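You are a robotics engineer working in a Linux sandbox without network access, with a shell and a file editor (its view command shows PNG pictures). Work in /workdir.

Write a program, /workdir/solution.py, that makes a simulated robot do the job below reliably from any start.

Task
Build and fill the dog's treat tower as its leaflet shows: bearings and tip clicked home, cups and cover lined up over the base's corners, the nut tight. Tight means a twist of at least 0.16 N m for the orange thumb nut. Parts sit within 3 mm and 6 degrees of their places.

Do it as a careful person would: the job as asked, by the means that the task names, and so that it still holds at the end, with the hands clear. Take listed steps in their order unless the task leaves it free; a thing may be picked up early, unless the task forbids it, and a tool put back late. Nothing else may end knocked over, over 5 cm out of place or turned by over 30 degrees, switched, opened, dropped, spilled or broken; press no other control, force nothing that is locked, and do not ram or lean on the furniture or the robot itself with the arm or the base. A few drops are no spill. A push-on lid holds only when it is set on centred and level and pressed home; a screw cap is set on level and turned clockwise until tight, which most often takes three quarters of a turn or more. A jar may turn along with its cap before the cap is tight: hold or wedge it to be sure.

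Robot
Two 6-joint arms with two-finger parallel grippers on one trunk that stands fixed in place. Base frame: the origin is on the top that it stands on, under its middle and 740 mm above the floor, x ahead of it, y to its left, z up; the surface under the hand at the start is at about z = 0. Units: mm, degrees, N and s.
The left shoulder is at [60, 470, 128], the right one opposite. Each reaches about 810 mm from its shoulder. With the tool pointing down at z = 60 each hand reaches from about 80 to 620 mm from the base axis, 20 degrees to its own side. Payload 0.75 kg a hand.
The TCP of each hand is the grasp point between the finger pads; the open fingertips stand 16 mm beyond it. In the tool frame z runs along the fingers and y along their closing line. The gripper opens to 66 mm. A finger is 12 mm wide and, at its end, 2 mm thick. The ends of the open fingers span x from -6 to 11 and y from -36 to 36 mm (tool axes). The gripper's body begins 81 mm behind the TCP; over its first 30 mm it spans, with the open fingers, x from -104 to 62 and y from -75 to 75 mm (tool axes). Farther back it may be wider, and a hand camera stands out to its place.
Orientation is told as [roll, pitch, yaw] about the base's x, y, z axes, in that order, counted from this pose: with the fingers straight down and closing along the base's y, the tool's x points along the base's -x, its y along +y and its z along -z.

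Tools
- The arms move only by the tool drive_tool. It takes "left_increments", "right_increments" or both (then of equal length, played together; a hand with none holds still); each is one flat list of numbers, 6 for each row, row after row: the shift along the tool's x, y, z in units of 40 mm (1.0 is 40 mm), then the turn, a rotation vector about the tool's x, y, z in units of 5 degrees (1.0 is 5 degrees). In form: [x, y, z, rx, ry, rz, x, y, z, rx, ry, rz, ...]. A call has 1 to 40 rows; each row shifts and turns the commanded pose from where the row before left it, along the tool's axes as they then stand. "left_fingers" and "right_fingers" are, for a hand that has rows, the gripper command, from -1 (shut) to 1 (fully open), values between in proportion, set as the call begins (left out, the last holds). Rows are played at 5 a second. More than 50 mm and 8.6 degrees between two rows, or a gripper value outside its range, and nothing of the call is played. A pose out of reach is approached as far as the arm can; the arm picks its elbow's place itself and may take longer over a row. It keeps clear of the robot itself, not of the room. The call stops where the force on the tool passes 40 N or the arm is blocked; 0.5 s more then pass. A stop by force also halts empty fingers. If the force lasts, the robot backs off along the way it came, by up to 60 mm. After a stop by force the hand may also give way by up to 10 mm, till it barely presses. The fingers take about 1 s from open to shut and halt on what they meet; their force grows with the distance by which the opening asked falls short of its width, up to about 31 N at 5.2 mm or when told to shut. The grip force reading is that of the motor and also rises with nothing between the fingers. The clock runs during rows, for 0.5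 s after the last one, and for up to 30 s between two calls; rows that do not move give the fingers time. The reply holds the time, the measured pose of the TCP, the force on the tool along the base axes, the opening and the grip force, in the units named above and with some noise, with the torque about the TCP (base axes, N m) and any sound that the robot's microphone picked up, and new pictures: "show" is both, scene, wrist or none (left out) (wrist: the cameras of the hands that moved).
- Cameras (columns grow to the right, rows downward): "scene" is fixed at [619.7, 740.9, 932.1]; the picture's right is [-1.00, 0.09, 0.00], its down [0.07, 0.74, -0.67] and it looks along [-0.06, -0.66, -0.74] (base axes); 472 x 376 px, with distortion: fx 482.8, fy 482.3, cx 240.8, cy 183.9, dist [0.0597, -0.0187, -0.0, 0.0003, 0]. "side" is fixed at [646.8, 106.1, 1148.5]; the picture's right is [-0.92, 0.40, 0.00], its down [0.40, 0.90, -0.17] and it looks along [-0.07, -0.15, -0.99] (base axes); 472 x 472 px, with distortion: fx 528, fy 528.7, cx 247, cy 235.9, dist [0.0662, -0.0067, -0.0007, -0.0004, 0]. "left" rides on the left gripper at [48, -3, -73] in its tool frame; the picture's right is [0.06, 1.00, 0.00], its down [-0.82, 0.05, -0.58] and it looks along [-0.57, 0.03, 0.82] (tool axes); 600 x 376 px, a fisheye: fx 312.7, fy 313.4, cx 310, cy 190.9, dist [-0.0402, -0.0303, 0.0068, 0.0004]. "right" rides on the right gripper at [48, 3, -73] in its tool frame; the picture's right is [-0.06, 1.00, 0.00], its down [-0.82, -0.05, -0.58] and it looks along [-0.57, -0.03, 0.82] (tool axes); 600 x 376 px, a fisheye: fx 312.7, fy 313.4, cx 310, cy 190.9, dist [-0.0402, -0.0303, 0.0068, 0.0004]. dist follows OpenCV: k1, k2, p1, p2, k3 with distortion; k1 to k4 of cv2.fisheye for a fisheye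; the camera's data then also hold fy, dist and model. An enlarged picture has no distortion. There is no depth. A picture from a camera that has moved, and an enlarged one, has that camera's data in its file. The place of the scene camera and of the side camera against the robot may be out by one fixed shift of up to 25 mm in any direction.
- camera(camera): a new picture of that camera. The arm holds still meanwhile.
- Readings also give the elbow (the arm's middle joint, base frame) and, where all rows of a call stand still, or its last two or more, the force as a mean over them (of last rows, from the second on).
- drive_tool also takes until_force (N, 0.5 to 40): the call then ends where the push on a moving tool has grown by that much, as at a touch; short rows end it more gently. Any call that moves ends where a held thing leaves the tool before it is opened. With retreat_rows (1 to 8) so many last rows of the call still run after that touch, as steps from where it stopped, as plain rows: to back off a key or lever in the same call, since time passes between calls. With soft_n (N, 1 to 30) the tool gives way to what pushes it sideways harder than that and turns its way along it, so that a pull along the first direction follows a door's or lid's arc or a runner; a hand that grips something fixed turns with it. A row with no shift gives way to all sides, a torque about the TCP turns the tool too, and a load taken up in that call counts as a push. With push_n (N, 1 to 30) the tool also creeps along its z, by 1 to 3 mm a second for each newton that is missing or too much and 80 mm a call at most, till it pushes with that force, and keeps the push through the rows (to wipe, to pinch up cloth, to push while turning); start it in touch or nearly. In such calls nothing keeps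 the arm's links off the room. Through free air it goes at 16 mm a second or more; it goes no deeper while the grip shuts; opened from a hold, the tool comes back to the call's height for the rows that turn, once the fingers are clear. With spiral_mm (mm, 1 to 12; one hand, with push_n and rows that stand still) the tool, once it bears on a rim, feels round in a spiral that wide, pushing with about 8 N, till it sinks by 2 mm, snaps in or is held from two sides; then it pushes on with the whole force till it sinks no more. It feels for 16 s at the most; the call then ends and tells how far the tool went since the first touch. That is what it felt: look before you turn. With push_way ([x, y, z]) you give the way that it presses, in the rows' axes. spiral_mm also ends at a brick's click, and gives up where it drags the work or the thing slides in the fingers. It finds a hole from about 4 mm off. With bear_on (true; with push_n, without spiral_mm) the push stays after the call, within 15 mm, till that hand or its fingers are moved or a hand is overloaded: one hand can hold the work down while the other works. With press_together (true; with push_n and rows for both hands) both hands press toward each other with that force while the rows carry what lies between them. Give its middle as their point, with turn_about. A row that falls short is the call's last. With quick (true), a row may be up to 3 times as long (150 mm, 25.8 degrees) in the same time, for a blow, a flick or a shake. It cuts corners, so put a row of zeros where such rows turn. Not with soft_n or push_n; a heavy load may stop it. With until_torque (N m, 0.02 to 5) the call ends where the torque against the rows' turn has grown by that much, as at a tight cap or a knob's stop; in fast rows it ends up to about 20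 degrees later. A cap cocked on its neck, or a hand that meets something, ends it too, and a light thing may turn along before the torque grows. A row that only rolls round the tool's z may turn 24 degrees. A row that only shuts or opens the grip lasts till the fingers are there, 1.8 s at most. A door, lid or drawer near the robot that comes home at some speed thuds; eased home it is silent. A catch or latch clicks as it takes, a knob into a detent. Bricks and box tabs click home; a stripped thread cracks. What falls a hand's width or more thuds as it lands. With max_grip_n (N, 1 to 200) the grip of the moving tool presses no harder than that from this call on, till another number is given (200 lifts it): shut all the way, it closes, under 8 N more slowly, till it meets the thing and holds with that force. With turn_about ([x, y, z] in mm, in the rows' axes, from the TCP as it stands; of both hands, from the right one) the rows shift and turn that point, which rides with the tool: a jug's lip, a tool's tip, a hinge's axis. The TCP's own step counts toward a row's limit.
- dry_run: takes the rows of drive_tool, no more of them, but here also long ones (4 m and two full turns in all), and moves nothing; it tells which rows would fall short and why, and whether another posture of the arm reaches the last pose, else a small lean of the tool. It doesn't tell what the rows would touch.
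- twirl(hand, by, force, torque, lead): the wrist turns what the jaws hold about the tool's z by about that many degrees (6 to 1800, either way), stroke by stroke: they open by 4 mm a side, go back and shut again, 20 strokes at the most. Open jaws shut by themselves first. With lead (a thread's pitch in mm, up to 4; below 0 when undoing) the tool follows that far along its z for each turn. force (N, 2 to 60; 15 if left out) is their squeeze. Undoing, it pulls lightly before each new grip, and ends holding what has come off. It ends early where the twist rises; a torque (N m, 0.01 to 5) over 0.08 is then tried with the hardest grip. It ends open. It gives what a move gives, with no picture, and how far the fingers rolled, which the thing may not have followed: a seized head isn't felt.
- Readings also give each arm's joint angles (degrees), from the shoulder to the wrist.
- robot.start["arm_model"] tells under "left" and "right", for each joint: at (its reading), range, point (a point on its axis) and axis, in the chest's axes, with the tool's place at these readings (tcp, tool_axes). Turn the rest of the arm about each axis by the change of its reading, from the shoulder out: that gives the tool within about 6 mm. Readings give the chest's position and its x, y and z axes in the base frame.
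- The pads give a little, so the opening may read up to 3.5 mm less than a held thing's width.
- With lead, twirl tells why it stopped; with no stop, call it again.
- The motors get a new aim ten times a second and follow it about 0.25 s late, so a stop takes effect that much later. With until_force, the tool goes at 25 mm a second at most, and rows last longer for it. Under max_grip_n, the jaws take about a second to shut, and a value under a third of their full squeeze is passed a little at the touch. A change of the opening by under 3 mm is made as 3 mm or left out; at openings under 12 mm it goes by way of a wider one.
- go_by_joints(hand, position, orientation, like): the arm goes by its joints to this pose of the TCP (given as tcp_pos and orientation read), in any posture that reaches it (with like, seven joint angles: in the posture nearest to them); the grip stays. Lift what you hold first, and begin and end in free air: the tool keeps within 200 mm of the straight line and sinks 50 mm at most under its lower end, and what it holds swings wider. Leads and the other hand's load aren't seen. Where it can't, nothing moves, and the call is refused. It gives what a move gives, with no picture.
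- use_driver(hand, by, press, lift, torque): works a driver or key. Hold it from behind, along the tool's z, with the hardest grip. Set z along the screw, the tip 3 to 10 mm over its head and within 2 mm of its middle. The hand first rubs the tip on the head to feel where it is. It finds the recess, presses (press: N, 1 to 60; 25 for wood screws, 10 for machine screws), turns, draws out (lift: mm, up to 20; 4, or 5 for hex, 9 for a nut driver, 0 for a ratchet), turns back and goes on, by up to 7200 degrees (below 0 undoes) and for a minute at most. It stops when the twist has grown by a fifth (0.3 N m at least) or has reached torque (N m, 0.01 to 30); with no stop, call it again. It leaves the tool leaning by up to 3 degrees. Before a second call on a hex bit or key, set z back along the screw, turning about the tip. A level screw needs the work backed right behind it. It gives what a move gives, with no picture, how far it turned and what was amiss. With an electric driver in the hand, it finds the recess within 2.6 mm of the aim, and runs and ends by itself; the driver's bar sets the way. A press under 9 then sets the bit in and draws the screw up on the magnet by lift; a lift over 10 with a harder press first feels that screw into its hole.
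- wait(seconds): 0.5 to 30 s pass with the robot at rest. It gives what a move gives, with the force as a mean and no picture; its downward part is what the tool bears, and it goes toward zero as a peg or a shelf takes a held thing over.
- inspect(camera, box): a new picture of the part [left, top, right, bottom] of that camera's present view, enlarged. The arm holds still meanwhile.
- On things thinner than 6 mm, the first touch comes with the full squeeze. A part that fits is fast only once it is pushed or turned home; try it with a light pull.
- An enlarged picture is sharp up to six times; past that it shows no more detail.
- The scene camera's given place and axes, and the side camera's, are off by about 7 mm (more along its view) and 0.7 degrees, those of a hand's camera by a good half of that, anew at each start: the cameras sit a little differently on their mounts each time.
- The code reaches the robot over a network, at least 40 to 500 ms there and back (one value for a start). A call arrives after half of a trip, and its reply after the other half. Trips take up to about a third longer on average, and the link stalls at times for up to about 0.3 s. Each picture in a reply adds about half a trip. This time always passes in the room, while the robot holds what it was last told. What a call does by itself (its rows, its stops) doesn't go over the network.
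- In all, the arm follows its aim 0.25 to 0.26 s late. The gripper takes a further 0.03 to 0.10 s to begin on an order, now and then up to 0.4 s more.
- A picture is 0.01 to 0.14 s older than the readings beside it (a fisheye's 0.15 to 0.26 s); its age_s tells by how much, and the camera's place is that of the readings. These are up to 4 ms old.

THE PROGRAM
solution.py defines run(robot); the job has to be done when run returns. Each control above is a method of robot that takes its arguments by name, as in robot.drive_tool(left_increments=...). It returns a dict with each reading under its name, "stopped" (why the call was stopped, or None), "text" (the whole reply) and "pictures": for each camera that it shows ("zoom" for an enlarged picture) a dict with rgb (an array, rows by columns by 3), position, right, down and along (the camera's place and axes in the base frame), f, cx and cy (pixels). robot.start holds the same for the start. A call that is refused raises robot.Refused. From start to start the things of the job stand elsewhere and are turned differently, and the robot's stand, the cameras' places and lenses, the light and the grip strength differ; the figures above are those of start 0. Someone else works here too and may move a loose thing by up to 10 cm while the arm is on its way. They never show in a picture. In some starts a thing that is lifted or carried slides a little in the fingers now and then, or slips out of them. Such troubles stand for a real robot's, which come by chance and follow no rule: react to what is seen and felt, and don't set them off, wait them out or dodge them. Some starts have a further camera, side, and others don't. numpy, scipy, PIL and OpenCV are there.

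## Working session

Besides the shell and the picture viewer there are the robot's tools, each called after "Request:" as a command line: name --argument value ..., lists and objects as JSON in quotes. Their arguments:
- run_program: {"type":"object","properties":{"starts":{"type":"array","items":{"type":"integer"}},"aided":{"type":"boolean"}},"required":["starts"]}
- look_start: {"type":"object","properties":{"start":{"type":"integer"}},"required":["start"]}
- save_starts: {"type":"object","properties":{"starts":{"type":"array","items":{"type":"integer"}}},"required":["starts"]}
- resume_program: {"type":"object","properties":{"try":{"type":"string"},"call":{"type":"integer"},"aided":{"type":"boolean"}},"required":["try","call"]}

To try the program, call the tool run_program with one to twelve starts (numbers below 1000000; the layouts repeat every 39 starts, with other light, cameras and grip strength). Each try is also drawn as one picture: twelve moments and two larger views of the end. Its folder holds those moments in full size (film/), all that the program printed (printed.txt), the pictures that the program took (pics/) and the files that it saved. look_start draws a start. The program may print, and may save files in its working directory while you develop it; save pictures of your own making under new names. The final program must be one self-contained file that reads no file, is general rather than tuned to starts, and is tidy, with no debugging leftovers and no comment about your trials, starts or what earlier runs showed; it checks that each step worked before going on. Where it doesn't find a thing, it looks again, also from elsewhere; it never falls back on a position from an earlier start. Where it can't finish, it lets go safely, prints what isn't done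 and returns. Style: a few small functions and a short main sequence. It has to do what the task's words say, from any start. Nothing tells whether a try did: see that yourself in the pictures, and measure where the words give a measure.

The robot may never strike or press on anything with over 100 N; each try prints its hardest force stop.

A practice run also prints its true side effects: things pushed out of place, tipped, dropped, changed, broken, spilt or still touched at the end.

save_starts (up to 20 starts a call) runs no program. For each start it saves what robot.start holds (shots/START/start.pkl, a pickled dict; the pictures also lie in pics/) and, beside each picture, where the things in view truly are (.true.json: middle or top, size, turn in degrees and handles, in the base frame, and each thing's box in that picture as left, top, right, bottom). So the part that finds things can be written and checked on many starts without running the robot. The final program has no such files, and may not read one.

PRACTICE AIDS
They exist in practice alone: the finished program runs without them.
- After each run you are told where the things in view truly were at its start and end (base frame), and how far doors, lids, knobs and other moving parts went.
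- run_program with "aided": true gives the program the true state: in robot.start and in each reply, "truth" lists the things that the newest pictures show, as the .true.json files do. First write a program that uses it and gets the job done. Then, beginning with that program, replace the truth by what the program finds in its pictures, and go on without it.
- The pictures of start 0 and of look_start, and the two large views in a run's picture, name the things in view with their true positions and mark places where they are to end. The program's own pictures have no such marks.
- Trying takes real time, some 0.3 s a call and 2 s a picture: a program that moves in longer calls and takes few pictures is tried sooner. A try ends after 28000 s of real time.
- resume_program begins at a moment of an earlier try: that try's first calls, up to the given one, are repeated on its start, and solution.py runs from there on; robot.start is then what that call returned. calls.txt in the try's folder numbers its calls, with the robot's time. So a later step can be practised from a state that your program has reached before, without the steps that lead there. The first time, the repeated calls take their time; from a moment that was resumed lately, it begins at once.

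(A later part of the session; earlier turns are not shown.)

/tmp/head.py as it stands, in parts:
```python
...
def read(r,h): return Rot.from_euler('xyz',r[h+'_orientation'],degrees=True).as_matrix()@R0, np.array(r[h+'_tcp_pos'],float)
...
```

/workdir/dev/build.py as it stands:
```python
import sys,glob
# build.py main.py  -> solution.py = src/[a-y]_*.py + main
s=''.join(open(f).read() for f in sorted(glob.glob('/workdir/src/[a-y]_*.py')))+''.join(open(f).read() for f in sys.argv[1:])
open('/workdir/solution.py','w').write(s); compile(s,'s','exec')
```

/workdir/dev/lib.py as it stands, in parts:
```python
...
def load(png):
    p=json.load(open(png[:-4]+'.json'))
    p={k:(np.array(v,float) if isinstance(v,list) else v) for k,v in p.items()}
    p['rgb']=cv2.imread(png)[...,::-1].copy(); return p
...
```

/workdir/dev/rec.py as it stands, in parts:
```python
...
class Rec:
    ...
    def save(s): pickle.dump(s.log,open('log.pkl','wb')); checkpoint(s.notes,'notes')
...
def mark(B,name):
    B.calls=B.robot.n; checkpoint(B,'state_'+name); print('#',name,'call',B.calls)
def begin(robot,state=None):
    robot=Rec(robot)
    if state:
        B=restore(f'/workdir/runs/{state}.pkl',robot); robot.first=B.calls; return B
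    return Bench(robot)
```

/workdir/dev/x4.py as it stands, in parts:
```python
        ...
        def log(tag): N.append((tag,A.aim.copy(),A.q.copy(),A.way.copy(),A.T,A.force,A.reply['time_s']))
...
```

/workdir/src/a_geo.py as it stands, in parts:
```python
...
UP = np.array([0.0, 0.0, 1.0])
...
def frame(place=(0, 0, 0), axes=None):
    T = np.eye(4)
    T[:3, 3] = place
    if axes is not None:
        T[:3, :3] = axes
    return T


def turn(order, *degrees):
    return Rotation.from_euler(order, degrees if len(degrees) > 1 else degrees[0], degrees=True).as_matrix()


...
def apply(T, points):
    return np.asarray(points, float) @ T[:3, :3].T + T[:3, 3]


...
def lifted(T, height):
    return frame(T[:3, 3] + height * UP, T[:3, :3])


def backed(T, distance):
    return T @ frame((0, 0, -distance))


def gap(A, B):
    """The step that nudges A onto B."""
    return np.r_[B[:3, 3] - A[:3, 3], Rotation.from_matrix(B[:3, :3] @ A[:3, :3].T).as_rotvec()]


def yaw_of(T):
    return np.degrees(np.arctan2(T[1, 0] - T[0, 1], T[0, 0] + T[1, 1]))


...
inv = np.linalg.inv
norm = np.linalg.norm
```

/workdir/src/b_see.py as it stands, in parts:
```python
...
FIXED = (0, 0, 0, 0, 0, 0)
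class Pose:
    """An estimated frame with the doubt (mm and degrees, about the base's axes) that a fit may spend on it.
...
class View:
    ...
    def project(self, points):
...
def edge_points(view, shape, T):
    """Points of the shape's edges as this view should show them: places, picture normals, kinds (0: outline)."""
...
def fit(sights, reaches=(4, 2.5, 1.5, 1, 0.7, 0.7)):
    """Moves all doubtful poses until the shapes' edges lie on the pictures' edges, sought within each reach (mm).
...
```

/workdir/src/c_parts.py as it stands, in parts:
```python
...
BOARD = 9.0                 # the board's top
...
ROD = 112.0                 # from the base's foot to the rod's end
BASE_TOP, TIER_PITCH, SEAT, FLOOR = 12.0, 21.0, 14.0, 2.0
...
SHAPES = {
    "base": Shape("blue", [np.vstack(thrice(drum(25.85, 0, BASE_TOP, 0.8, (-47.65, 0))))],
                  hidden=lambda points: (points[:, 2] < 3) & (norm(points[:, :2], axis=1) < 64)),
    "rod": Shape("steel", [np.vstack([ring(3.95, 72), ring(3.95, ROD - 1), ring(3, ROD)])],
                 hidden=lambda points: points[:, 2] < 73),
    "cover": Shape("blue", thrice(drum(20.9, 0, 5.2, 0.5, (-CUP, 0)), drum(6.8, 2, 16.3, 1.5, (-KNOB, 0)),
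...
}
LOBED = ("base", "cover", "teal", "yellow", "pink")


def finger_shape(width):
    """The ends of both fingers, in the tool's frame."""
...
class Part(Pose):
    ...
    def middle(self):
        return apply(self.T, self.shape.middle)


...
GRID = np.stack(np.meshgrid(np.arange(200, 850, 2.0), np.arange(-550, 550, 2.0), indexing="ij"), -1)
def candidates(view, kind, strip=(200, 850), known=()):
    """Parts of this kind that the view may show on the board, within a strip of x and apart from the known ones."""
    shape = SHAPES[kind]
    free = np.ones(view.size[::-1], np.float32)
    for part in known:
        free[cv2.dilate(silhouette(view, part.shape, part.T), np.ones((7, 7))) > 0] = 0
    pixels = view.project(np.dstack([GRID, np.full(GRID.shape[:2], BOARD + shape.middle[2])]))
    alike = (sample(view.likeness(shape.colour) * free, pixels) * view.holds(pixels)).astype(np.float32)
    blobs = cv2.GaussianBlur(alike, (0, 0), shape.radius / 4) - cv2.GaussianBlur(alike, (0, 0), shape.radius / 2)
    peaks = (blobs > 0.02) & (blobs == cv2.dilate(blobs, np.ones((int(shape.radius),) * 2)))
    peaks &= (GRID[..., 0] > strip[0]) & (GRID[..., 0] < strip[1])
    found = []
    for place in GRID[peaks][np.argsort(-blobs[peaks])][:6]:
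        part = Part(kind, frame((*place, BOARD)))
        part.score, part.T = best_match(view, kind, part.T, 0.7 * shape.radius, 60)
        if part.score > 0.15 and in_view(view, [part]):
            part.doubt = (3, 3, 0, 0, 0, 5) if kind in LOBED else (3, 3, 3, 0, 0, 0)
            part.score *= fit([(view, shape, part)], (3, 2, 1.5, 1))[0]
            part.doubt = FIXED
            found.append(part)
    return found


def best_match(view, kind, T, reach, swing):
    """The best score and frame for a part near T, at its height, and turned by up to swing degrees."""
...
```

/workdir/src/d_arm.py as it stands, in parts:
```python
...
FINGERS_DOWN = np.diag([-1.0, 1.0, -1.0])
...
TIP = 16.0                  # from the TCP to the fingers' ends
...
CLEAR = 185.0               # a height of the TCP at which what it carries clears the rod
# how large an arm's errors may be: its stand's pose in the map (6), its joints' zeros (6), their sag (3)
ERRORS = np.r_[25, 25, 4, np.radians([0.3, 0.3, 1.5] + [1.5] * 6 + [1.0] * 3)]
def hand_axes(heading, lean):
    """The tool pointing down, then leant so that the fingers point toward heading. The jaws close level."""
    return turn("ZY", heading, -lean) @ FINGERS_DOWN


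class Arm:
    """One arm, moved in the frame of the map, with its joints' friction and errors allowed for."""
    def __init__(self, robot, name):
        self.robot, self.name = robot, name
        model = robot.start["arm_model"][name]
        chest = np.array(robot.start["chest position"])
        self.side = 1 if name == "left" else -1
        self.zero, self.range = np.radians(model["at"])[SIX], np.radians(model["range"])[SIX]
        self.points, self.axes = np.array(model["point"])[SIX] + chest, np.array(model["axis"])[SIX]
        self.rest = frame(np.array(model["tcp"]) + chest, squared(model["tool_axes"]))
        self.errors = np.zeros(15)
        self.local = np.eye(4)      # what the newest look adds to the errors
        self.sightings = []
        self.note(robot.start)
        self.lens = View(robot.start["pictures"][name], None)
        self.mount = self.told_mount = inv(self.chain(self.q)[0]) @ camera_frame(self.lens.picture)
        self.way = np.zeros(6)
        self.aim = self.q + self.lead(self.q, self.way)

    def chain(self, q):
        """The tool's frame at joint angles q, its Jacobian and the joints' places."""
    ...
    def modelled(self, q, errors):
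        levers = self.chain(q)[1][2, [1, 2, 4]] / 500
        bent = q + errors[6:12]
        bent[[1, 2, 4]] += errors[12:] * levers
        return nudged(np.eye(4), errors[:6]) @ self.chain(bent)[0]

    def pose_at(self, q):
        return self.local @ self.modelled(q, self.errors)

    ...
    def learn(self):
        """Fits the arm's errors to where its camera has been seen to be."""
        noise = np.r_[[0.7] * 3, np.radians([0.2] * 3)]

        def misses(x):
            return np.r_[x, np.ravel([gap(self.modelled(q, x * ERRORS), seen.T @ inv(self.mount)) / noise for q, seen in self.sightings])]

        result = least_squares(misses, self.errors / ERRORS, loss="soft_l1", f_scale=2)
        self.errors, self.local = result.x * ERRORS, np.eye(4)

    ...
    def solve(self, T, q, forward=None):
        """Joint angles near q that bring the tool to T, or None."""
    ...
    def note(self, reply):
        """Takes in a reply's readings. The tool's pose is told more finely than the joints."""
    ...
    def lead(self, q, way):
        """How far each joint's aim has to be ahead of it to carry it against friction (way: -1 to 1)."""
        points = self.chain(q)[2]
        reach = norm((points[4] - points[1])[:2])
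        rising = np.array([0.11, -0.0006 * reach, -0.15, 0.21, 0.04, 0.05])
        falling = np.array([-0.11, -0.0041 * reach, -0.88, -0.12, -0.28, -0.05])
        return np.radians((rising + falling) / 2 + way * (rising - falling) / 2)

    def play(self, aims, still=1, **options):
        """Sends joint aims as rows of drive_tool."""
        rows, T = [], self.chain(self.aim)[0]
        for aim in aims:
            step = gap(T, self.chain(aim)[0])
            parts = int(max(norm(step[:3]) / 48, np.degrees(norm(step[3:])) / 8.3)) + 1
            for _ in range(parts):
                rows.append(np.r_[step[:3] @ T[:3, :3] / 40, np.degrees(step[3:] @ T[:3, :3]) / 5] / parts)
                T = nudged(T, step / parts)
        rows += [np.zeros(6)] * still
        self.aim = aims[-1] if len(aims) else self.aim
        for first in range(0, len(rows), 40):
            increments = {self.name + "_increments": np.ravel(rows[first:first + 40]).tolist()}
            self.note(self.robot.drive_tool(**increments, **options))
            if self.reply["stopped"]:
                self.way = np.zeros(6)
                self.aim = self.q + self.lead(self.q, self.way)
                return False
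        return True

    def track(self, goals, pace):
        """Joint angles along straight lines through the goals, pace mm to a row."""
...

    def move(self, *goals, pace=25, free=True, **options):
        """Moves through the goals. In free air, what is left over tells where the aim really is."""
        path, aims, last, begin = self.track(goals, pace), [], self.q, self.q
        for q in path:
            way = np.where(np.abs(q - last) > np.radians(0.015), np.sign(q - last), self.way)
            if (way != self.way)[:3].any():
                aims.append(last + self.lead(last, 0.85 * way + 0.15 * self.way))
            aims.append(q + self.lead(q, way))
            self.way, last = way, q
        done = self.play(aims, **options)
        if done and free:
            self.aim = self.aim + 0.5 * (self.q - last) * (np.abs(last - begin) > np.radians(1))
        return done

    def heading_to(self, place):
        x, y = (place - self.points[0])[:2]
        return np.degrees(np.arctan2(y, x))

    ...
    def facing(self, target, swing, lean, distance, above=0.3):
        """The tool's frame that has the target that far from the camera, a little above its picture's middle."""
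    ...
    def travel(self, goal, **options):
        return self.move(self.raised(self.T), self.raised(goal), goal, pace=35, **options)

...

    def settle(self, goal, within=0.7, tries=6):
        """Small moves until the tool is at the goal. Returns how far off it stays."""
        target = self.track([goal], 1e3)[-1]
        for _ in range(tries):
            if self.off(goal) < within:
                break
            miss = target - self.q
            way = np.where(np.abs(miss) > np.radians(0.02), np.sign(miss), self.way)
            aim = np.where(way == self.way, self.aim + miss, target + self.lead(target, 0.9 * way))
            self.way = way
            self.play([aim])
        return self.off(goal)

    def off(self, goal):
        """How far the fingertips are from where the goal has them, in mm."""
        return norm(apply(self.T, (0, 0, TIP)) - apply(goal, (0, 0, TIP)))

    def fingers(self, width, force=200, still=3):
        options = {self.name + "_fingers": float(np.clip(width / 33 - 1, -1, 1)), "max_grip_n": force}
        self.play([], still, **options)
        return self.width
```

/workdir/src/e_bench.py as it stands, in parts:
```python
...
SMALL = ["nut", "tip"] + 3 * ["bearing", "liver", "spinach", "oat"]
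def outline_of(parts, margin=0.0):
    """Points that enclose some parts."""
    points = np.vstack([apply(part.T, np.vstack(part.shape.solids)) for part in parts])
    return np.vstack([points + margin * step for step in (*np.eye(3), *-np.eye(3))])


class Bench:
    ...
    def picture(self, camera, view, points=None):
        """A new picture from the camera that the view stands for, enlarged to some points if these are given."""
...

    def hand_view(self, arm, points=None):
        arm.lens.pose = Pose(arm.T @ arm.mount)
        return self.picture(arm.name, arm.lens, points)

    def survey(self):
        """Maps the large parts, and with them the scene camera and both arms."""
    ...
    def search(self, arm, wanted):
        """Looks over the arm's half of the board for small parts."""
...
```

```bash
cd /workdir && cp -r src bak/src_2 && python3 - <<'E'
import re
p='src/d_arm.py'; s=open(p).read()
def rep(a,b):
    global s
    assert s.count(a)==1,(s.count(a),a); s=s.replace(a,b)
rep('''        self.local = np.eye(4)      # what the newest look adds to the errors
''','')
rep('''        self.way = np.zeros(6)
        self.aim = self.q + self.lead(self.q, self.way)

    def chain''','''        self.hold = None            # the frame of the part that it holds, in the tool's frame
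        self.reset()

    def chain''')
rep('''        return self.local @ self.modelled(q, self.errors)''','''        return self.modelled(q, self.errors)''')
rep('''        self.errors, self.local = result.x * ERRORS, np.eye(4)''','''        self.errors = result.x * ERRORS''')
rep('''    def play(self, aims''','''    def reset(self):
        """Sets the motors' aim, which rows only add to, so that the arm stays where it is."""
        self.way = np.zeros(6)
        self.aim = self.q + self.lead(self.q, self.way)
        T = self.chain(self.aim)[0]
        orientation = Rotation.from_matrix(T[:3, :3] @ FINGERS_DOWN).as_euler("xyz", degrees=True)
        self.note(self.robot.go_by_joints(hand=self.name, position=T[:3, 3].tolist(), orientation=orientation.tolist()))

    def play(self, aims''')
rep('''                self.way = np.zeros(6)
                self.aim = self.q + self.lead(self.q, self.way)
                return False''','''                self.reset()
                return False''')
a=s.index('    def move(self'); b=s.index('    def heading_to')
s=s[:a]+'''    def move(self, *goals, pace=25, **options):
        """Moves through the goals. Tells whether it got through without a stop."""
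        aims, last, way = [], self.q, np.zeros(6)
        for q in self.track(goals, pace):
            way = np.clip(way * (way * (q - last) > 0) + (q - last) / np.radians(0.06), -1, 1)
            if np.abs(way - self.way)[:3].max() > 0.5:
                aims.append(last + self.lead(last, 0.85 * way))
            aims.append(q + self.lead(q, way))
            self.way, last = way, q
        return self.play(aims, **options)

    def push(self, force, **options):
        """Stays where it is and bears on what it touches with this force, through the joints' springs."""
        levers = self.chain(self.q)[1][:3] / 1000
        self.way = np.zeros(6)
        aim = self.q + self.lead(self.q, self.way) + np.asarray(force) @ levers / STIFFNESS
        return self.play(np.linspace(self.aim, aim, 2 + int(np.degrees(np.abs(aim - self.aim).max()) / 0.6))[1:], **options)

    def relax(self):
        self.push(np.zeros(3))

'''+s[b:]
a=s.index('    def settle(self'); b=s.index('    def off(self')
s=s[:a]+s[b:]
rep('''# how large an arm's''','''STIFFNESS = np.array([43, 265, 227, 10, 37, 10])    # of the joints, in N m to the radian
# how large an arm's''')
open(p,'w').write(s)

p='src/e_bench.py'; s=open(p).read()
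rep('''    def hand_view(self, arm, points=None):
        arm.lens.pose = Pose(arm.T @ arm.mount)
        return self.picture(arm.name, arm.lens, points)
''','''    def hand_views(self, arm, *point_sets):
        arm.lens.pose = Pose(arm.T @ arm.mount)
        return [self.picture(arm.name, arm.lens, points) for points in point_sets]

    def hand_view(self, arm, points=None):
        return self.hand_views(arm, points)[0]
''')
open(p,'w').write(s)
E
cat > dev/x5.py <<'E'
def run(robot):
    B=begin(robot)
    try:
        B.survey(); B.loose+=B.search(B.left,SMALL); mark(B,'survey')
        for p in B.loose: print(p.kind,p.T[:3,3].round(1),round(p.score,2),end='; ')
    finally: B.robot.save()
E
python3 dev/build.py dev/rec.py dev/x5.py
```

```text
(no output)
```

Request:
run_program --starts '[4]'

```text
start 4: the program ran to its end; ended at 95 s after 47 calls; force stops 0; side effects: none; picture: runs/015_start4/film.png
truly, at the start (base frame, mm): cup tier middle [601.0, -170.0, 19.0], turned 90.0 degrees; liver treat middle [625.0, 195.0, 17.0], turned 90.0 degrees; liver treat middle [570.0, 255.0, 17.0], turned 140.0 degrees; liver treat middle [515.0, 315.0, 17.0], turned -170.0 degrees; cup tier middle [455.0, -315.0, 19.0], turned 90.0 degrees; spinach treat middle [570.0, 195.0, 17.0], turned 115.0 degrees; spinach treat middle [515.0, 255.0, 17.0], turned 165.0 degrees; spinach treat middle [625.0, 315.0, 17.0], turned -145.0 degrees; cup tier middle [601.0, -315.0, 19.0], turned 90.0 degrees; oat treat middle [515.0, 195.0, 17.0], turned 140.0 degrees; oat treat middle [625.0, 255.0, 17.0], turned -170.0 degrees; oat treat middle [570.0, 315.0, 17.0], turned -120.0 degrees; treat tower cover middle [455.0, -170.0, 17.0], turned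 90.0 degrees; skate bearing middle [430.0, 180.0, 19.0], turned 90.0 degrees; skate bearing middle [430.0, 240.0, 19.0], turned 90.0 degrees; skate bearing middle [430.0, 300.0, 19.0], turned 90.0 degrees
truly, at the end (base frame, mm): cup tier middle [601.0, -170.0, 19.0], turned 90.0 degrees; liver treat middle [625.0, 195.0, 17.0], turned 90.0 degrees; liver treat middle [570.0, 255.0, 17.0], turned 140.0 degrees; liver treat middle [515.0, 315.0, 17.0], turned -170.0 degrees; cup tier middle [455.0, -315.0, 19.0], turned 90.0 degrees; spinach treat middle [570.0, 195.0, 17.0], turned 115.0 degrees; spinach treat middle [515.0, 255.0, 17.0], turned 165.0 degrees; spinach treat middle [625.0, 315.0, 17.0], turned -145.0 degrees; cup tier middle [601.0, -315.0, 19.0], turned 90.0 degrees; oat treat middle [515.0, 195.0, 17.0], turned 140.0 degrees; oat treat middle [625.0, 255.0, 17.0], turned -170.0 degrees; oat treat middle [570.0, 315.0, 17.0], turned -120.0 degrees; treat tower cover middle [455.0, -170.0, 17.0], turned 90.0 degrees; skate bearing middle [430.0, 180.0, 19.0], turned 90.0 degrees; skate bearing middle [430.0, 240.0, 19.0], turned 90.0 degrees; skate bearing middle [430.0, 300.0, 19.0], turned 90.0 degrees
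# survey call 47
cover [ 452.  -181.6    9. ] 0.75; yellow [ 452.3 -326.9    9. ] 0.5; teal [ 598.5 -181.5    9. ] 0.47; pink [ 598.5 -326.9    9. ] 0.41; oat [611.7 245.5   7.6] 0.92; oat [555.8 303.8   7.7] 0.91; oat [502.6 184.2   7. ] 0.9; spinach [555.3 184.6   8.8] 0.9; spinach [500.  243.2   8.7] 0.86; spinach [609.7 303.7   8.6] 0.86; liver [499.  303.5   7.8] 0.85; liver [554.  243.1   7.5] 0.84; liver [609.5 183.1   7.9] 0.83; tip [535.6  92.5   5.8] 0.82; nut [601.4  93.6   8.1] 0.69; bearing [411.3 226.4   8.6] 0.55; bearing [416.6 168.5   8.6] 0.55; bearing [417.5 288.1   9.7] 0.54;
```

```bash
cd /workdir && python3 - <<'E'
p='src/c_parts.py'; s=open(p).read()
def rep(a,b):
    global s
    assert s.count(a)==1,(s.count(a),a); s=s.replace(a,b)
rep('''LOBED = ("base", "cover", "teal", "yellow", "pink")
''','''LOBED = ("base", "cover", "teal", "yellow", "pink")
TREATS = ("liver", "spinach", "oat")
RESTS = {**dict.fromkeys(SHAPES, BOARD), **dict.fromkeys(TREATS, BOARD + 1.5), "bearing": BOARD + 6}   # mat, stands
''')
rep('''np.full(GRID.shape[:2], BOARD + shape.middle[2])''','''np.full(GRID.shape[:2], RESTS[kind] + shape.middle[2])''')
rep('''frame((*place, BOARD))''','''frame((*place, RESTS[kind]))''')
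open(p,'w').write(s)
E
cat > src/f_work.py <<'E'


# ---------------------------------------------------------------- handling the parts

PINCH = np.array([5.0, 0.0, TIP])       # the middle of the fingers' ends
LEAN = 40
# for each kind: the height at which the fingers' ends take it, its width there and the grip's force
GRIPS = {"bearing": (2, 22, 200), "nut": (5.5, 29.8, 200), "tip": (4.5, 17.9, 200), "cover": (5.5, 28.4, 200),
         **dict.fromkeys(("teal", "yellow", "pink"), (12.5, 28.4, 200)), **dict.fromkeys(TREATS, (8, 22.2, 3))}


def pinching(place, heading, lean=LEAN):
    axes = hand_axes(heading, lean)
    return frame(place - axes @ PINCH, axes)


def sight(bench, arm, part):
    """Takes a close look at a loose part and puts it where the hand sees it. Tells whether it is there."""
    view = bench.hand_view(arm, outline_of([part], 15))
    seen = Part(part.kind, best_match(view, part.kind, part.T, 12, 0)[1])
    seen.doubt = (4, 4, 1, 0, 0, 5 * (part.kind in LOBED))
    score = fit([(view, seen.shape, seen)], (5, 3, 2, 1.5, 1, 0.7))[0]
    DEV('sight', view=view, part=seen, was=part.T, score=score)
    if score > 0.3:
        part.T = seen.T
    return score > 0.3


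def pick(bench, arm, part, heading, lean=LEAN):
    height, width, force = GRIPS[part.kind]
    arm.fingers(width + 14)
    arm.travel(lifted(pinching(apply(part.T, (0, 0, height)), heading, lean), 40), still=3)
    if not sight(bench, arm, part):
        return False
    goal = pinching(apply(part.T, (0, 0, height)), heading, lean)
    arm.move(lifted(goal, 15), goal, pace=6)
    DEV('down', arm=arm, goal=goal)
    held = arm.fingers(0, force, 6)
    DEV('shut', arm=arm, goal=goal)
    arm.hold = inv(arm.T) @ part.T
    arm.hold[1, 3] = 0
    arm.move(lifted(arm.T, 15), lifted(arm.T, 40), pace=8)
    return abs(arm.width - width + 1.5) < 3.5


def watch(bench, arm):
    """Puts a free hand where its camera sees the tower from the side."""
    goal = arm.facing(apply(bench.base.T, (0, 0, 65)), 10 * arm.side, 25, 235, 0.1)
    if norm(gap(arm.T, goal)[:3]) > 20:
        arm.travel(goal)
        arm.relax()


def align(bench, arm, part):
    """Measures with both hands' cameras where the held part is against the tower."""
    views = []
    for each in bench.arms:
        each.play([])
        part.T = arm.T @ arm.hold
        views += bench.hand_views(each, outline_of(bench.tower, 10), outline_of([part], 10))
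        views[-1].pose.doubt = (2, 2, 2, 0.3, 0.3, 0.3)
    was = part.T
    part.doubt = (3, 3, 3, 3, 3, 5 * (part.kind in LOBED))
    sights = [(view, each.shape, each) for view in views[::2] for each in bench.tower] + [(view, part.shape, part) for view in views[1::2]]
    scores = fit(sights, (5, 4, 3, 2, 1.5, 1, 0.7, 0.7))
    DEV('align', sights=sights, was=was, scores=scores, part=part, arms=bench.arms)
    part.doubt = FIXED
    arm.hold = inv(arm.T) @ part.T


def on_rod(bench, arm, height):
    """The tool's frame that has the held part on the rod's axis, level and with its foot at that height."""
    return frame(apply(bench.base.T, (0, 0, height)), turn("z", arm.yaw)) @ inv(arm.hold)
E
cat >> dev/rec.py <<'E'
import copy
DEVLOG=[]
def DEV(tag,**k):
    if tag=='sight':
        print('sight',k['part'].kind,'%.2f'%k['score'],gap(k['was'],k['part'].T)*[1,1,1,57,57,57]); shot(tag,[(k['view'],k['part'].shape,k['part'])])
    elif tag=='align':
        print('align',np.array(k['scores']),gap(k['was'],k['part'].T)*[1,1,1,57,57,57]); shot(tag,k['sights'])
        for a in k['arms']: print('  cam',a.name,gap(a.T@a.mount,a.lens.pose.T)*[1,1,1,57,57,57])
    elif 'goal' in k:
        a=k['arm']; print(tag,'off',apply(a.T,PINCH)-apply(k['goal'],PINCH),'w',a.width,'F',a.force,a.reply.get('sound') or '')
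    else: print(tag,k)
def shot(tag,sights):
    ims=[]
    for view in {id(s[0]):s[0] for s in sights}.values():
        im=np.ascontiguousarray(view.picture['rgb'][...,::-1])
        for v,shape,pose in sights:
            if v is view:
                P,n,k=edge_points(view,shape,pose.T)
                for u,kk in zip(view.project(apply(pose.T,P)),k): cv2.circle(im,tuple(np.round(u*16).astype(int)),16,(255,0,255) if kk else (0,255,0),-1,cv2.LINE_AA,4)
        ims.append(im)
    H=max(i.shape[0] for i in ims);W=max(i.shape[1] for i in ims)
    ims=[cv2.copyMakeBorder(i,0,H-i.shape[0],0,W-i.shape[1],0) for i in ims]
    if len(ims)>1 and len(ims)%2: ims.append(ims[0]*0)
    DEVLOG.append(tag); cv2.imwrite('d%03d_%s.jpg'%(len(DEVLOG),tag),np.vstack([np.hstack(ims[k:k+2]) for k in range(0,len(ims),2)]))
E
cat > dev/x6.py <<'E'
def run(robot):
    B=begin(robot,'015_start4/state_survey')
    try:
        R,L=B.right,B.left
        part=next(p for p in B.loose if p.kind=='teal')
        watch(B,L)
        print(pick(B,R,part,20)); B.loose.remove(part)
        R.yaw=yaw_of(B.base.T)
        R.travel(on_rod(B,R,ROD+8),still=2); DEV('over',arm=R,goal=on_rod(B,R,ROD+8))
        align(B,R,part); mark(B,'over')
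        R.move(on_rod(B,R,ROD+3),pace=3); DEV('near',arm=R,goal=on_rod(B,R,ROD+3))
        align(B,R,part)
        R.move(on_rod(B,R,ROD-6),pace=3); DEV('peck',arm=R,goal=on_rod(B,R,ROD-6))
        align(B,R,part)
    finally: B.robot.save()
E
python3 dev/build.py dev/rec.py dev/x6.py
```

```text
(no output)
```

Request:
resume_program --try "015_start4" --call 47

```text
start 4: the program ran to its end; ended at 129 s after 29 calls; force stops 0; side effects: tower tier0 is still touched; picture: runs/016_start4/film.png
truly, at the start (base frame, mm): cup tier middle [601.0, -170.0, 19.0], turned 90.0 degrees; liver treat middle [625.0, 195.0, 17.0], turned 90.0 degrees; liver treat middle [570.0, 255.0, 17.0], turned 140.0 degrees; liver treat middle [515.0, 315.0, 17.0], turned -170.0 degrees; cup tier middle [455.0, -315.0, 19.0], turned 90.0 degrees; spinach treat middle [570.0, 195.0, 17.0], turned 115.0 degrees; spinach treat middle [515.0, 255.0, 17.0], turned 165.0 degrees; spinach treat middle [625.0, 315.0, 17.0], turned -145.0 degrees; cup tier middle [601.0, -315.0, 19.0], turned 90.0 degrees; oat treat middle [515.0, 195.0, 17.0], turned 140.0 degrees; oat treat middle [625.0, 255.0, 17.0], turned -170.0 degrees; oat treat middle [570.0, 315.0, 17.0], turned -120.0 degrees; treat tower cover middle [455.0, -170.0, 17.0], turned 90.0 degrees; skate bearing middle [430.0, 180.0, 19.0], turned 90.0 degrees; skate bearing middle [430.0, 240.0, 19.0], turned 90.0 degrees; skate bearing middle [430.0, 300.0, 19.0], turned 90.0 degrees
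truly, at the end (base frame, mm): cup tier middle [493.0, -10.0, 121.0], turned 90.0 degrees; liver treat middle [625.0, 195.0, 17.0], turned 90.0 degrees; liver treat middle [570.0, 255.0, 17.0], turned 140.0 degrees; liver treat middle [515.0, 315.0, 17.0], turned -170.0 degrees; cup tier middle [455.0, -315.0, 19.0], turned 90.0 degrees; spinach treat middle [570.0, 195.0, 17.0], turned 115.0 degrees; spinach treat middle [515.0, 255.0, 17.0], turned 165.0 degrees; spinach treat middle [625.0, 315.0, 17.0], turned -145.0 degrees; cup tier middle [601.0, -315.0, 19.0], turned 90.0 degrees; oat treat middle [515.0, 195.0, 17.0], turned 140.0 degrees; oat treat middle [625.0, 255.0, 17.0], turned -170.0 degrees; oat treat middle [570.0, 315.0, 17.0], turned -120.0 degrees; treat tower cover middle [455.0, -170.0, 17.0], turned 90.0 degrees; skate bearing middle [430.0, 180.0, 19.0], turned 90.0 degrees; skate bearing middle [430.0, 240.0, 19.0], turned 90.0 degrees; skate bearing middle [430.0, 300.0, 19.0], turned 90.0 degrees
sight teal 0.77 [-1.08 -0.1   0.5   0.    0.   -0.05]
down off [ 1.97 -0.86  2.65] w 42.0 F [-1.4 -0.1  6. ] 
shut off [ 2.51 -0.58  2.76] w 26.7 F [-1.1 -0.9  8.6] 
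True
over off [-0.65  1.63 -2.38] w 26.7 F [0.5 0.1 0.2] 
align [0.8  0.38 0.55 0.59] [ 1.01  0.31 -0.7   0.31 -0.13  0.58]
  cam left [ 0.02  0.08 -1.26  0.04 -0.13 -0.19]
  cam right [ 0.88 -0.16 -0.93  0.02  0.02  0.07]
# over call 62
near off [-0.05 -0.65 -2.21] w 26.7 F [ 4.9  6.1 -0.3] 
align [0.8  0.35 0.62 0.6 ] [-0.19 -0.01 -0.1  -0.22 -0.02 -0.03]
  cam left [ 0.24 -0.12 -0.73  0.06 -0.05 -0.21]
  cam right [ 0.61 -0.01 -1.   -0.09 -0.03  0.03]
peck off [-0.08 -0.43 -3.64] w 26.7 F [-1.  -1.6 -0.1] 
align [0.76 0.34 0.63 0.6 ] [-0.29  0.48  0.37  0.02  0.13 -0.08]
  cam left [ 0.04 -0.07 -0.55  0.01 -0.04 -0.16]
  cam right [ 0.41  0.56 -0.45 -0.07  0.09 -0.02]
```

```bash
cd /workdir && ls runs/016_start4
```

```text
calls.txt
d001_sight.jpg
d002_align.jpg
d003_align.jpg
d004_align.jpg
film
film.png
log.pkl
notes.pkl
pics
printed.txt
solution.py
state_over.pkl
```

View /workdir/runs/016_start4/d002_align.jpg

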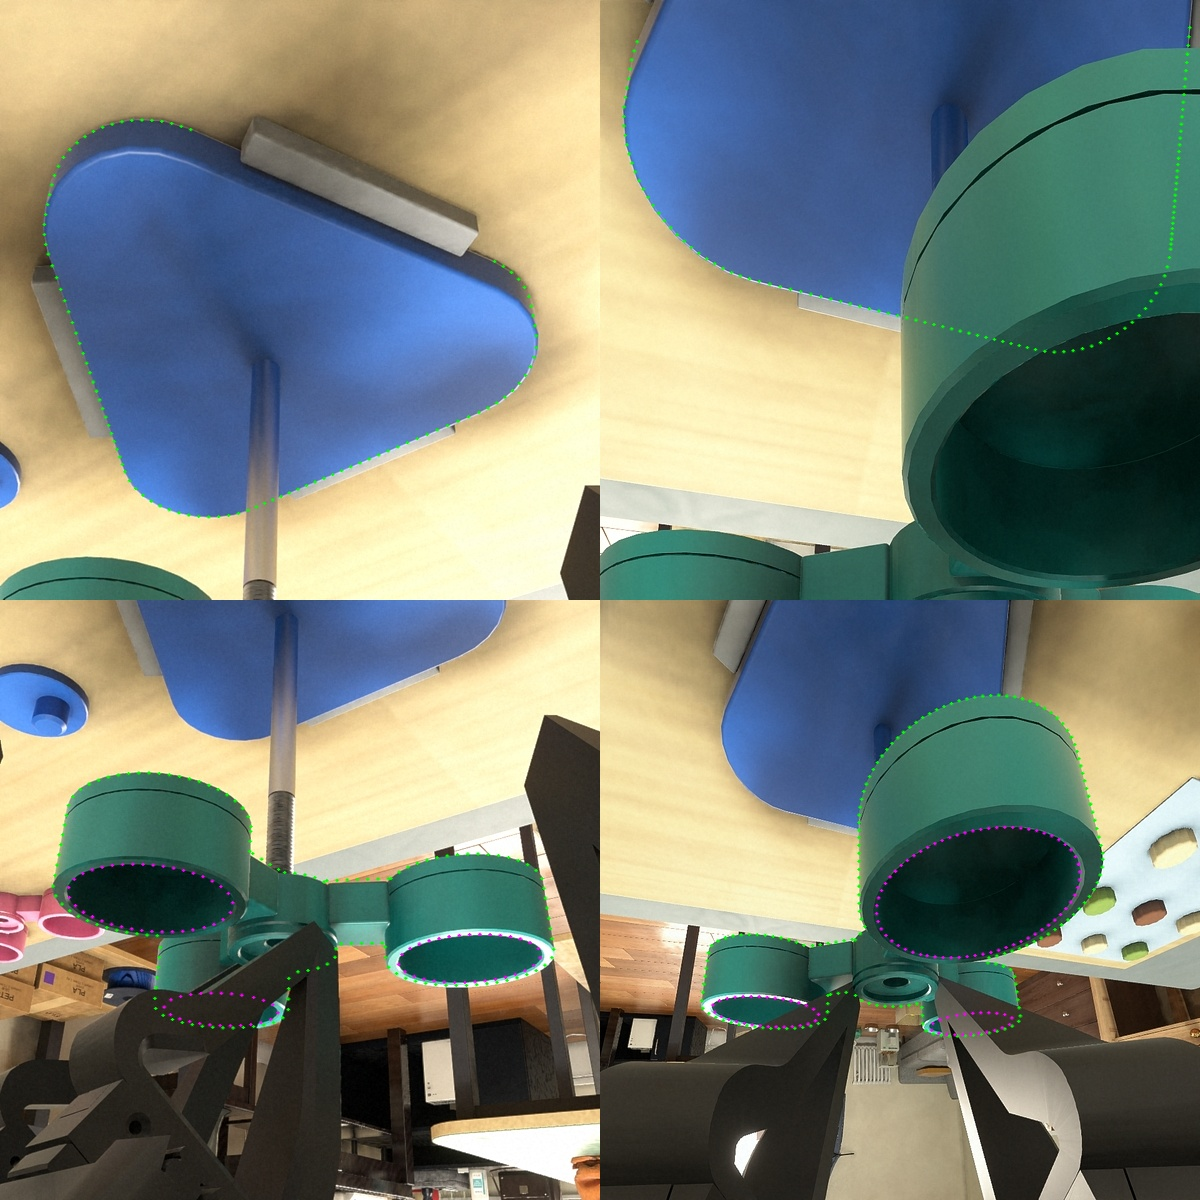

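```bash
cd /workdir && python3 - <<'E'
p='src/f_work.py'; s=open(p).read()
def rep(a,b):
    global s
    assert s.count(a)==1,(s.count(a),a); s=s.replace(a,b)
rep('''PINCH = np.array([5.0, 0.0, TIP])       # the middle of the fingers' ends''','''PINCH = np.array([10.0, 0.0, TIP])      # between the corners of the fingers that are lowest when they lean''')
rep('''GRIPS = {"bearing": (2, 22, 200), "nut": (5.5, 29.8, 200), "tip": (4.5, 17.9, 200), "cover": (5.5, 28.4, 200),
         **dict.fromkeys(("teal", "yellow", "pink"), (12.5, 28.4, 200)), **dict.fromkeys(TREATS, (8, 22.2, 3))}''',
'''GRIPS = {"bearing": (1, 22, 200), "nut": (4, 29.8, 200), "tip": (3, 17.9, 200), "cover": (5, 28.4, 200),
         **dict.fromkeys(("teal", "yellow", "pink"), (12, 28.4, 200)), **dict.fromkeys(TREATS, (5, 22.2, 3))}''')
s+='''

def thread(bench, arm, part):
    """Brings the held part over the rod's end and starts it down the rod."""
    arm.travel(on_rod(bench, arm, ROD + 9), still=2)
    for attempt in range(8):
        if attempt % 2 == 0:
            align(bench, arm, part)
        arm.move(on_rod(bench, arm, ROD + 4), pace=3)
        DEV('near', arm=arm, goal=on_rod(bench, arm, ROD + 4))
        arm.move(on_rod(bench, arm, ROD - 5), pace=3)
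        DEV('peck', arm=arm, goal=on_rod(bench, arm, ROD - 5))
        if height_of(bench, arm) < ROD - 2.5:
            return True
        arm.move(on_rod(bench, arm, ROD + 9), pace=5)
    return False


def height_of(bench, arm):
    return (inv(bench.base.T) @ arm.T @ arm.hold)[2, 3]


def let_go(arm, spread=8):
    arm.fingers(arm.width + spread, still=4)
    arm.hold = None
'''
open(p,'w').write(s)
E
cat >> dev/rec.py <<'E'
_move=Arm.move
def _logged(self,*goals,**k):
    q0=self.q.copy(); r=_move(self,*goals,**k)
    if hasattr(self.robot,'notes'): self.robot.notes.append((self.name,q0,self.aim.copy(),self.q.copy(),self.way.copy(),self.force,self.solve(goals[-1],self.q),k))
    return r
Arm.move=_logged
def said(arm):
    t=arm.reply['text']; return [l for l in t.split('\n') if not l.startswith(('left','right','time_s','chest'))]
E
cat > dev/x6.py <<'E'
def run(robot):
    B=begin(robot,'015_start4/state_survey')
    try:
        R,L=B.right,B.left
        for p in B.loose:
            if p.kind=='bearing': p.T[2,3]=15
        part=next(p for p in B.loose if p.kind=='teal')
        watch(B,L)
        print(pick(B,R,part,20)); B.loose.remove(part)
        R.yaw=yaw_of(B.base.T)
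        print(thread(B,R,part))
        R.move(on_rod(B,R,BASE_TOP+6),pace=5); DEV('low',arm=R,goal=on_rod(B,R,BASE_TOP+6))
        align(B,R,part)
        R.move(on_rod(B,R,BASE_TOP-1),pace=3); DEV('seat',arm=R,goal=on_rod(B,R,BASE_TOP-1))
        R.relax(); part.T=frame(apply(B.base.T,(0,0,BASE_TOP)),B.base.T[:3,:3]); B.tower.append(part)
        let_go(R); R.move(lifted(R.T,15),lifted(backed(R.T,60),30),pace=8); watch(B,R); mark(B,'teal')
        part=max((p for p in B.loose if p.kind=='bearing'),key=lambda p:p.T[1,3])
        h=L.heading_to(part.middle); print(pick(B,L,part,h)); B.loose.remove(part)
        L.yaw=L.heading_to(B.base.middle)-h
        print(thread(B,L,part))
        z=BASE_TOP+17.6+1
        L.move(on_rod(B,L,z),pace=5); DEV('low',arm=L,goal=on_rod(B,L,z))
        align(B,L,part)
        let_go(L,5); mark(B,'bearing')
        h=L.heading_to(B.base.middle); top=apply(B.base.T,(0,0,z+6))
        L.move(pinching(top+8*UP,h),pace=5); L.fingers(12)
        B.hand_view(R,outline_of([part],15))
        L.move(pinching(top-3*UP,h),pace=3); DEV('touch',arm=L,goal=pinching(top,h))
        for F in (8,14,20,26):
            L.push((0,0,-F),still=3); DEV('push',arm=L,goal=pinching(top,h)); print(said(L),L.reply['left_torque'])
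            B.hand_view(R,outline_of([part],15))
        L.relax(); DEV('relax',arm=L,goal=pinching(top,h)); print(L.reply.keys())
    finally: B.robot.save()
E
python3 dev/build.py dev/rec.py dev/x6.py
```

```text
(no output)
```

Request:
resume_program --try "015_start4" --call 47

```text
start 4: the program crashed; ended at 157 s after 31 calls; force stops 0; side effects: none; picture: runs/017_start4/film.png
truly, at the start (base frame, mm): cup tier middle [601.0, -170.0, 19.0], turned 90.0 degrees; liver treat middle [625.0, 195.0, 17.0], turned 90.0 degrees; liver treat middle [570.0, 255.0, 17.0], turned 140.0 degrees; liver treat middle [515.0, 315.0, 17.0], turned -170.0 degrees; cup tier middle [455.0, -315.0, 19.0], turned 90.0 degrees; spinach treat middle [570.0, 195.0, 17.0], turned 115.0 degrees; spinach treat middle [515.0, 255.0, 17.0], turned 165.0 degrees; spinach treat middle [625.0, 315.0, 17.0], turned -145.0 degrees; cup tier middle [601.0, -315.0, 19.0], turned 90.0 degrees; oat treat middle [515.0, 195.0, 17.0], turned 140.0 degrees; oat treat middle [625.0, 255.0, 17.0], turned -170.0 degrees; oat treat middle [570.0, 315.0, 17.0], turned -120.0 degrees; treat tower cover middle [455.0, -170.0, 17.0], turned 90.0 degrees; skate bearing middle [430.0, 180.0, 19.0], turned 90.0 degrees; skate bearing middle [430.0, 240.0, 19.0], turned 90.0 degrees; skate bearing middle [430.0, 300.0, 19.0], turned 90.0 degrees
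truly, at the end (base frame, mm): cup tier middle [600.0, -171.0, 19.0], turned 93.0 degrees; liver treat middle [625.0, 195.0, 17.0], turned 90.0 degrees; liver treat middle [570.0, 255.0, 17.0], turned 140.0 degrees; liver treat middle [515.0, 315.0, 17.0], turned -170.0 degrees; cup tier middle [455.0, -315.0, 19.0], turned 90.0 degrees; spinach treat middle [570.0, 195.0, 17.0], turned 115.0 degrees; spinach treat middle [515.0, 255.0, 17.0], turned 165.0 degrees; spinach treat middle [625.0, 315.0, 17.0], turned -145.0 degrees; cup tier middle [601.0, -315.0, 19.0], turned 90.0 degrees; oat treat middle [515.0, 195.0, 17.0], turned 140.0 degrees; oat treat middle [625.0, 255.0, 17.0], turned -170.0 degrees; oat treat middle [570.0, 315.0, 17.0], turned -120.0 degrees; treat tower cover middle [455.0, -170.0, 17.0], turned 90.0 degrees; skate bearing middle [430.0, 180.0, 19.0], turned 90.0 degrees; skate bearing middle [430.0, 240.0, 19.0], turned 90.0 degrees; skate bearing middle [430.0, 300.0, 19.0], turned 90.0 degrees
sight teal 0.81 [-0.99 -0.05  0.46  0.    0.   -0.08]
down off [ 1.41 -1.23  0.17] w 42.0 F [0.1 0.6 3.5] 
shut off [ 1.22 -0.84  0.08] w 26.7 F [-1.3 -1.   5.9] 
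True
align [0.81 0.75 0.   0.02] [ 0.94 -0.79  0.36  0.04  0.7   0.96]
  cam left [ 0.06  0.28 -0.54  0.01  0.01 -0.12]
  cam right [-0.19  0.78 -1.43 -0.01 -0.1  -0.08]
near off [ 0.08 -0.91 -0.86] w 0.0 F [-4.  -5.2 -0.9] 
peck off [ 0.87 -1.09 -0.64] w 0.0 F [0.9 0.2 0.7] 
True
low off [16.4   6.27 71.74] w 0.0 F [-6.1 -7.  35.3] 
align [0.81 0.91 0.08 0.01] [-3.96 -5.04  0.87  3.72  2.94  4.75]
  cam left [ 0.29  0.45 -0.14 -0.06  0.09 -0.18]
  cam right [ 0.45  0.55 -1.19 -0.12 -0.09  0.07]
seat off [19.33  6.25 81.69] w 0.0 F [-3.9 -5.  -0.2] 
Traceback (most recent call last):
  File "solution.py", line 908, in run
    let_go(R); R.move(lifted(R.T,15),lifted(backed(R.T,60),30),pace=8); watch(B,R); mark(B,'teal')
               ~~~~~~^^^^^^^^^^^^^^^^^^^^^^^^^^^^^^^^^^^^^^^^^^^^^^^^^
  File "solution.py", line 887, in _logged
    q0=self.q.copy(); r=_move(self,*goals,**k)
                        ~~~~~^^^^^^^^^^^^^^^^^
  File "solution.py", line 574, in move
    return self.play(aims, **options)
           ~~~~~~~~~^^^^^^^^^^^^^^^^^
  File "solution.py", line 547, in play
    self.reset()
    ~~~~~~~~~~^^
  File "solution.py", line 530, in reset
    self.note(self.robot.go_by_joints(hand=self.name, position=T[:3, 3].tolist(), orientation=orientation.tolist()))
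              ~~~~~~~~~~~~~~~~~~~~~~~^^^^^^^^^^^^^^^^^^^^^^^^^^^^^^^^^^^^^^^^^^^^^^^^^^^^^^^^^^^^^^^^^^^^^^^^^^^^^^
  File "solution.py", line 837, in g
    r=f(**k); s.log.append((n,k,r)); return r
Refused: it found no way there; nothing moved
```

```bash
cd /workdir && cat > dev/calls.py <<'E'
import sys,pickle,numpy as np
np.set_printoptions(precision=1,suppress=True,linewidth=200)
L=pickle.load(open(f'/workdir/runs/{sys.argv[1]}/log.pkl','rb'))
a,b=(int(x) for x in sys.argv[2:4]) if len(sys.argv)>3 else (1,len(L))
for i,(n,k,r) in list(enumerate(L))[a:b]:
    if 'left_width' not in r: print(i,n,k.get('camera')); continue
    s='left' if ('left_increments' in k or k.get('hand')=='left') else 'right'
    t=[l for l in r['text'].split('\n') if not l.startswith(('left','right','time_s','chest','stops so far'))]
    print(i,n[:5],s[0],len(k.get(s+'_increments',[]))//6,r['time_s'],np.array(r[s+'_tcp_pos']),'w',r[s+'_width'],r[s+'_grip_force'],'F',np.array(r[s+'_force']),' | '.join(t)[:260])
E
python3 dev/calls.py 017_start4
```

```text
1 drive l 16 98.7 [407.3  59.8 170.5] w 66.0 0.1 F [ 0.5 -0.3  1.7] 
2 drive l 3 100.0 [407.   60.2 170.7] w 66.0 0.1 F [-1.   2.8 -1.9] 
3 drive r 3 101.6 [ 354.8 -392.5  239.5] w 42.0 0.0 F [3.1 1.9 1.7] 
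4 drive r 21 106.5 [ 614.3 -172.3   74.7] w 42.0 0.1 F [-0.1  0.2  1.6] 
5 inspect right
6 drive r 10 109.5 [ 613.  -171.1   36.6] w 42.0 0.1 F [0.1 0.6 3.5] 
7 drive r 6 111.7 [ 612.8 -170.7   36.5] w 26.7 27.9 F [-1.3 -1.   5.9] 
8 drive r 8 114.0 [ 611.9 -170.5   74.2] w 26.7 28.1 F [ 0.5  1.2 -4. ] 
9 drive r 16 116.5 [ 591.2 -140.7  179.7] w 0.0 17.4 F [ 0.8 -0.1 -0.2] heard: thud | stopped in row 8 (right hand): the held thing left the tool; the commanded pose is now the measured one
10 go_by r 0 117.4 [ 590.8 -141.2  179.5] w 0.0 16.9 F [0.4 1.2 1. ] 
11 drive l 1 118.3 [407.2  59.1 173. ] w 66.0 0.1 F [-0.2  1.1  1. ] 
12 inspect left
13 inspect left
14 drive r 1 119.5 [ 591.4 -140.8  180.1] w 0.0 17.0 F [1.9 1.8 1.2] 
15 inspect right
16 inspect right
17 drive r 40 129.1 [530.6 -50.8 160.5] w 0.0 17.2 F [-3.7 -4.8 -1. ] 
18 drive r 17 133.1 [505.4 -11.9 152.5] w 0.0 16.8 F [-4.  -5.2 -0.9] 
19 drive r 5 134.8 [506.2 -12.  143.8] w 0.0 16.7 F [0.9 0.2 0.7] 
20 drive r 20 139.4 [520.1  -5.4 126.6] w 0.0 17.2 F [-6.1 -7.  35.3] 
21 drive l 1 140.3 [407.3  59.1 172.4] w 66.0 0.1 F [ 1.3 -1.5  0.6] 
22 inspect left
23 inspect left
24 drive r 1 141.5 [520.3  -5.2 126.5] w 0.0 17.7 F [-5.2 -7.8 37.8] 
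25 inspect right
26 inspect right
27 drive r 31 149.7 [525.8   1.2 128.8] w 0.0 16.9 F [-3.9 -5.  -0.2] 
28 drive r 12 152.8 [531.3   1.7 197.2] w 0.0 16.9 F [ 0.5  0.8 -2. ] 
29 drive r 4 154.4 [531.6   1.7 199.7] w 8.0 0.2 F [ 1.1  0.1 -1.7] 
30 drive r 15 156.8 [524.4  -1.6 232.6] w 8.0 0.1 F [-1.6 -1.8 -1.5] stopped in row 9 (right hand): the arm was blocked; the commanded pose is now the measured one
```

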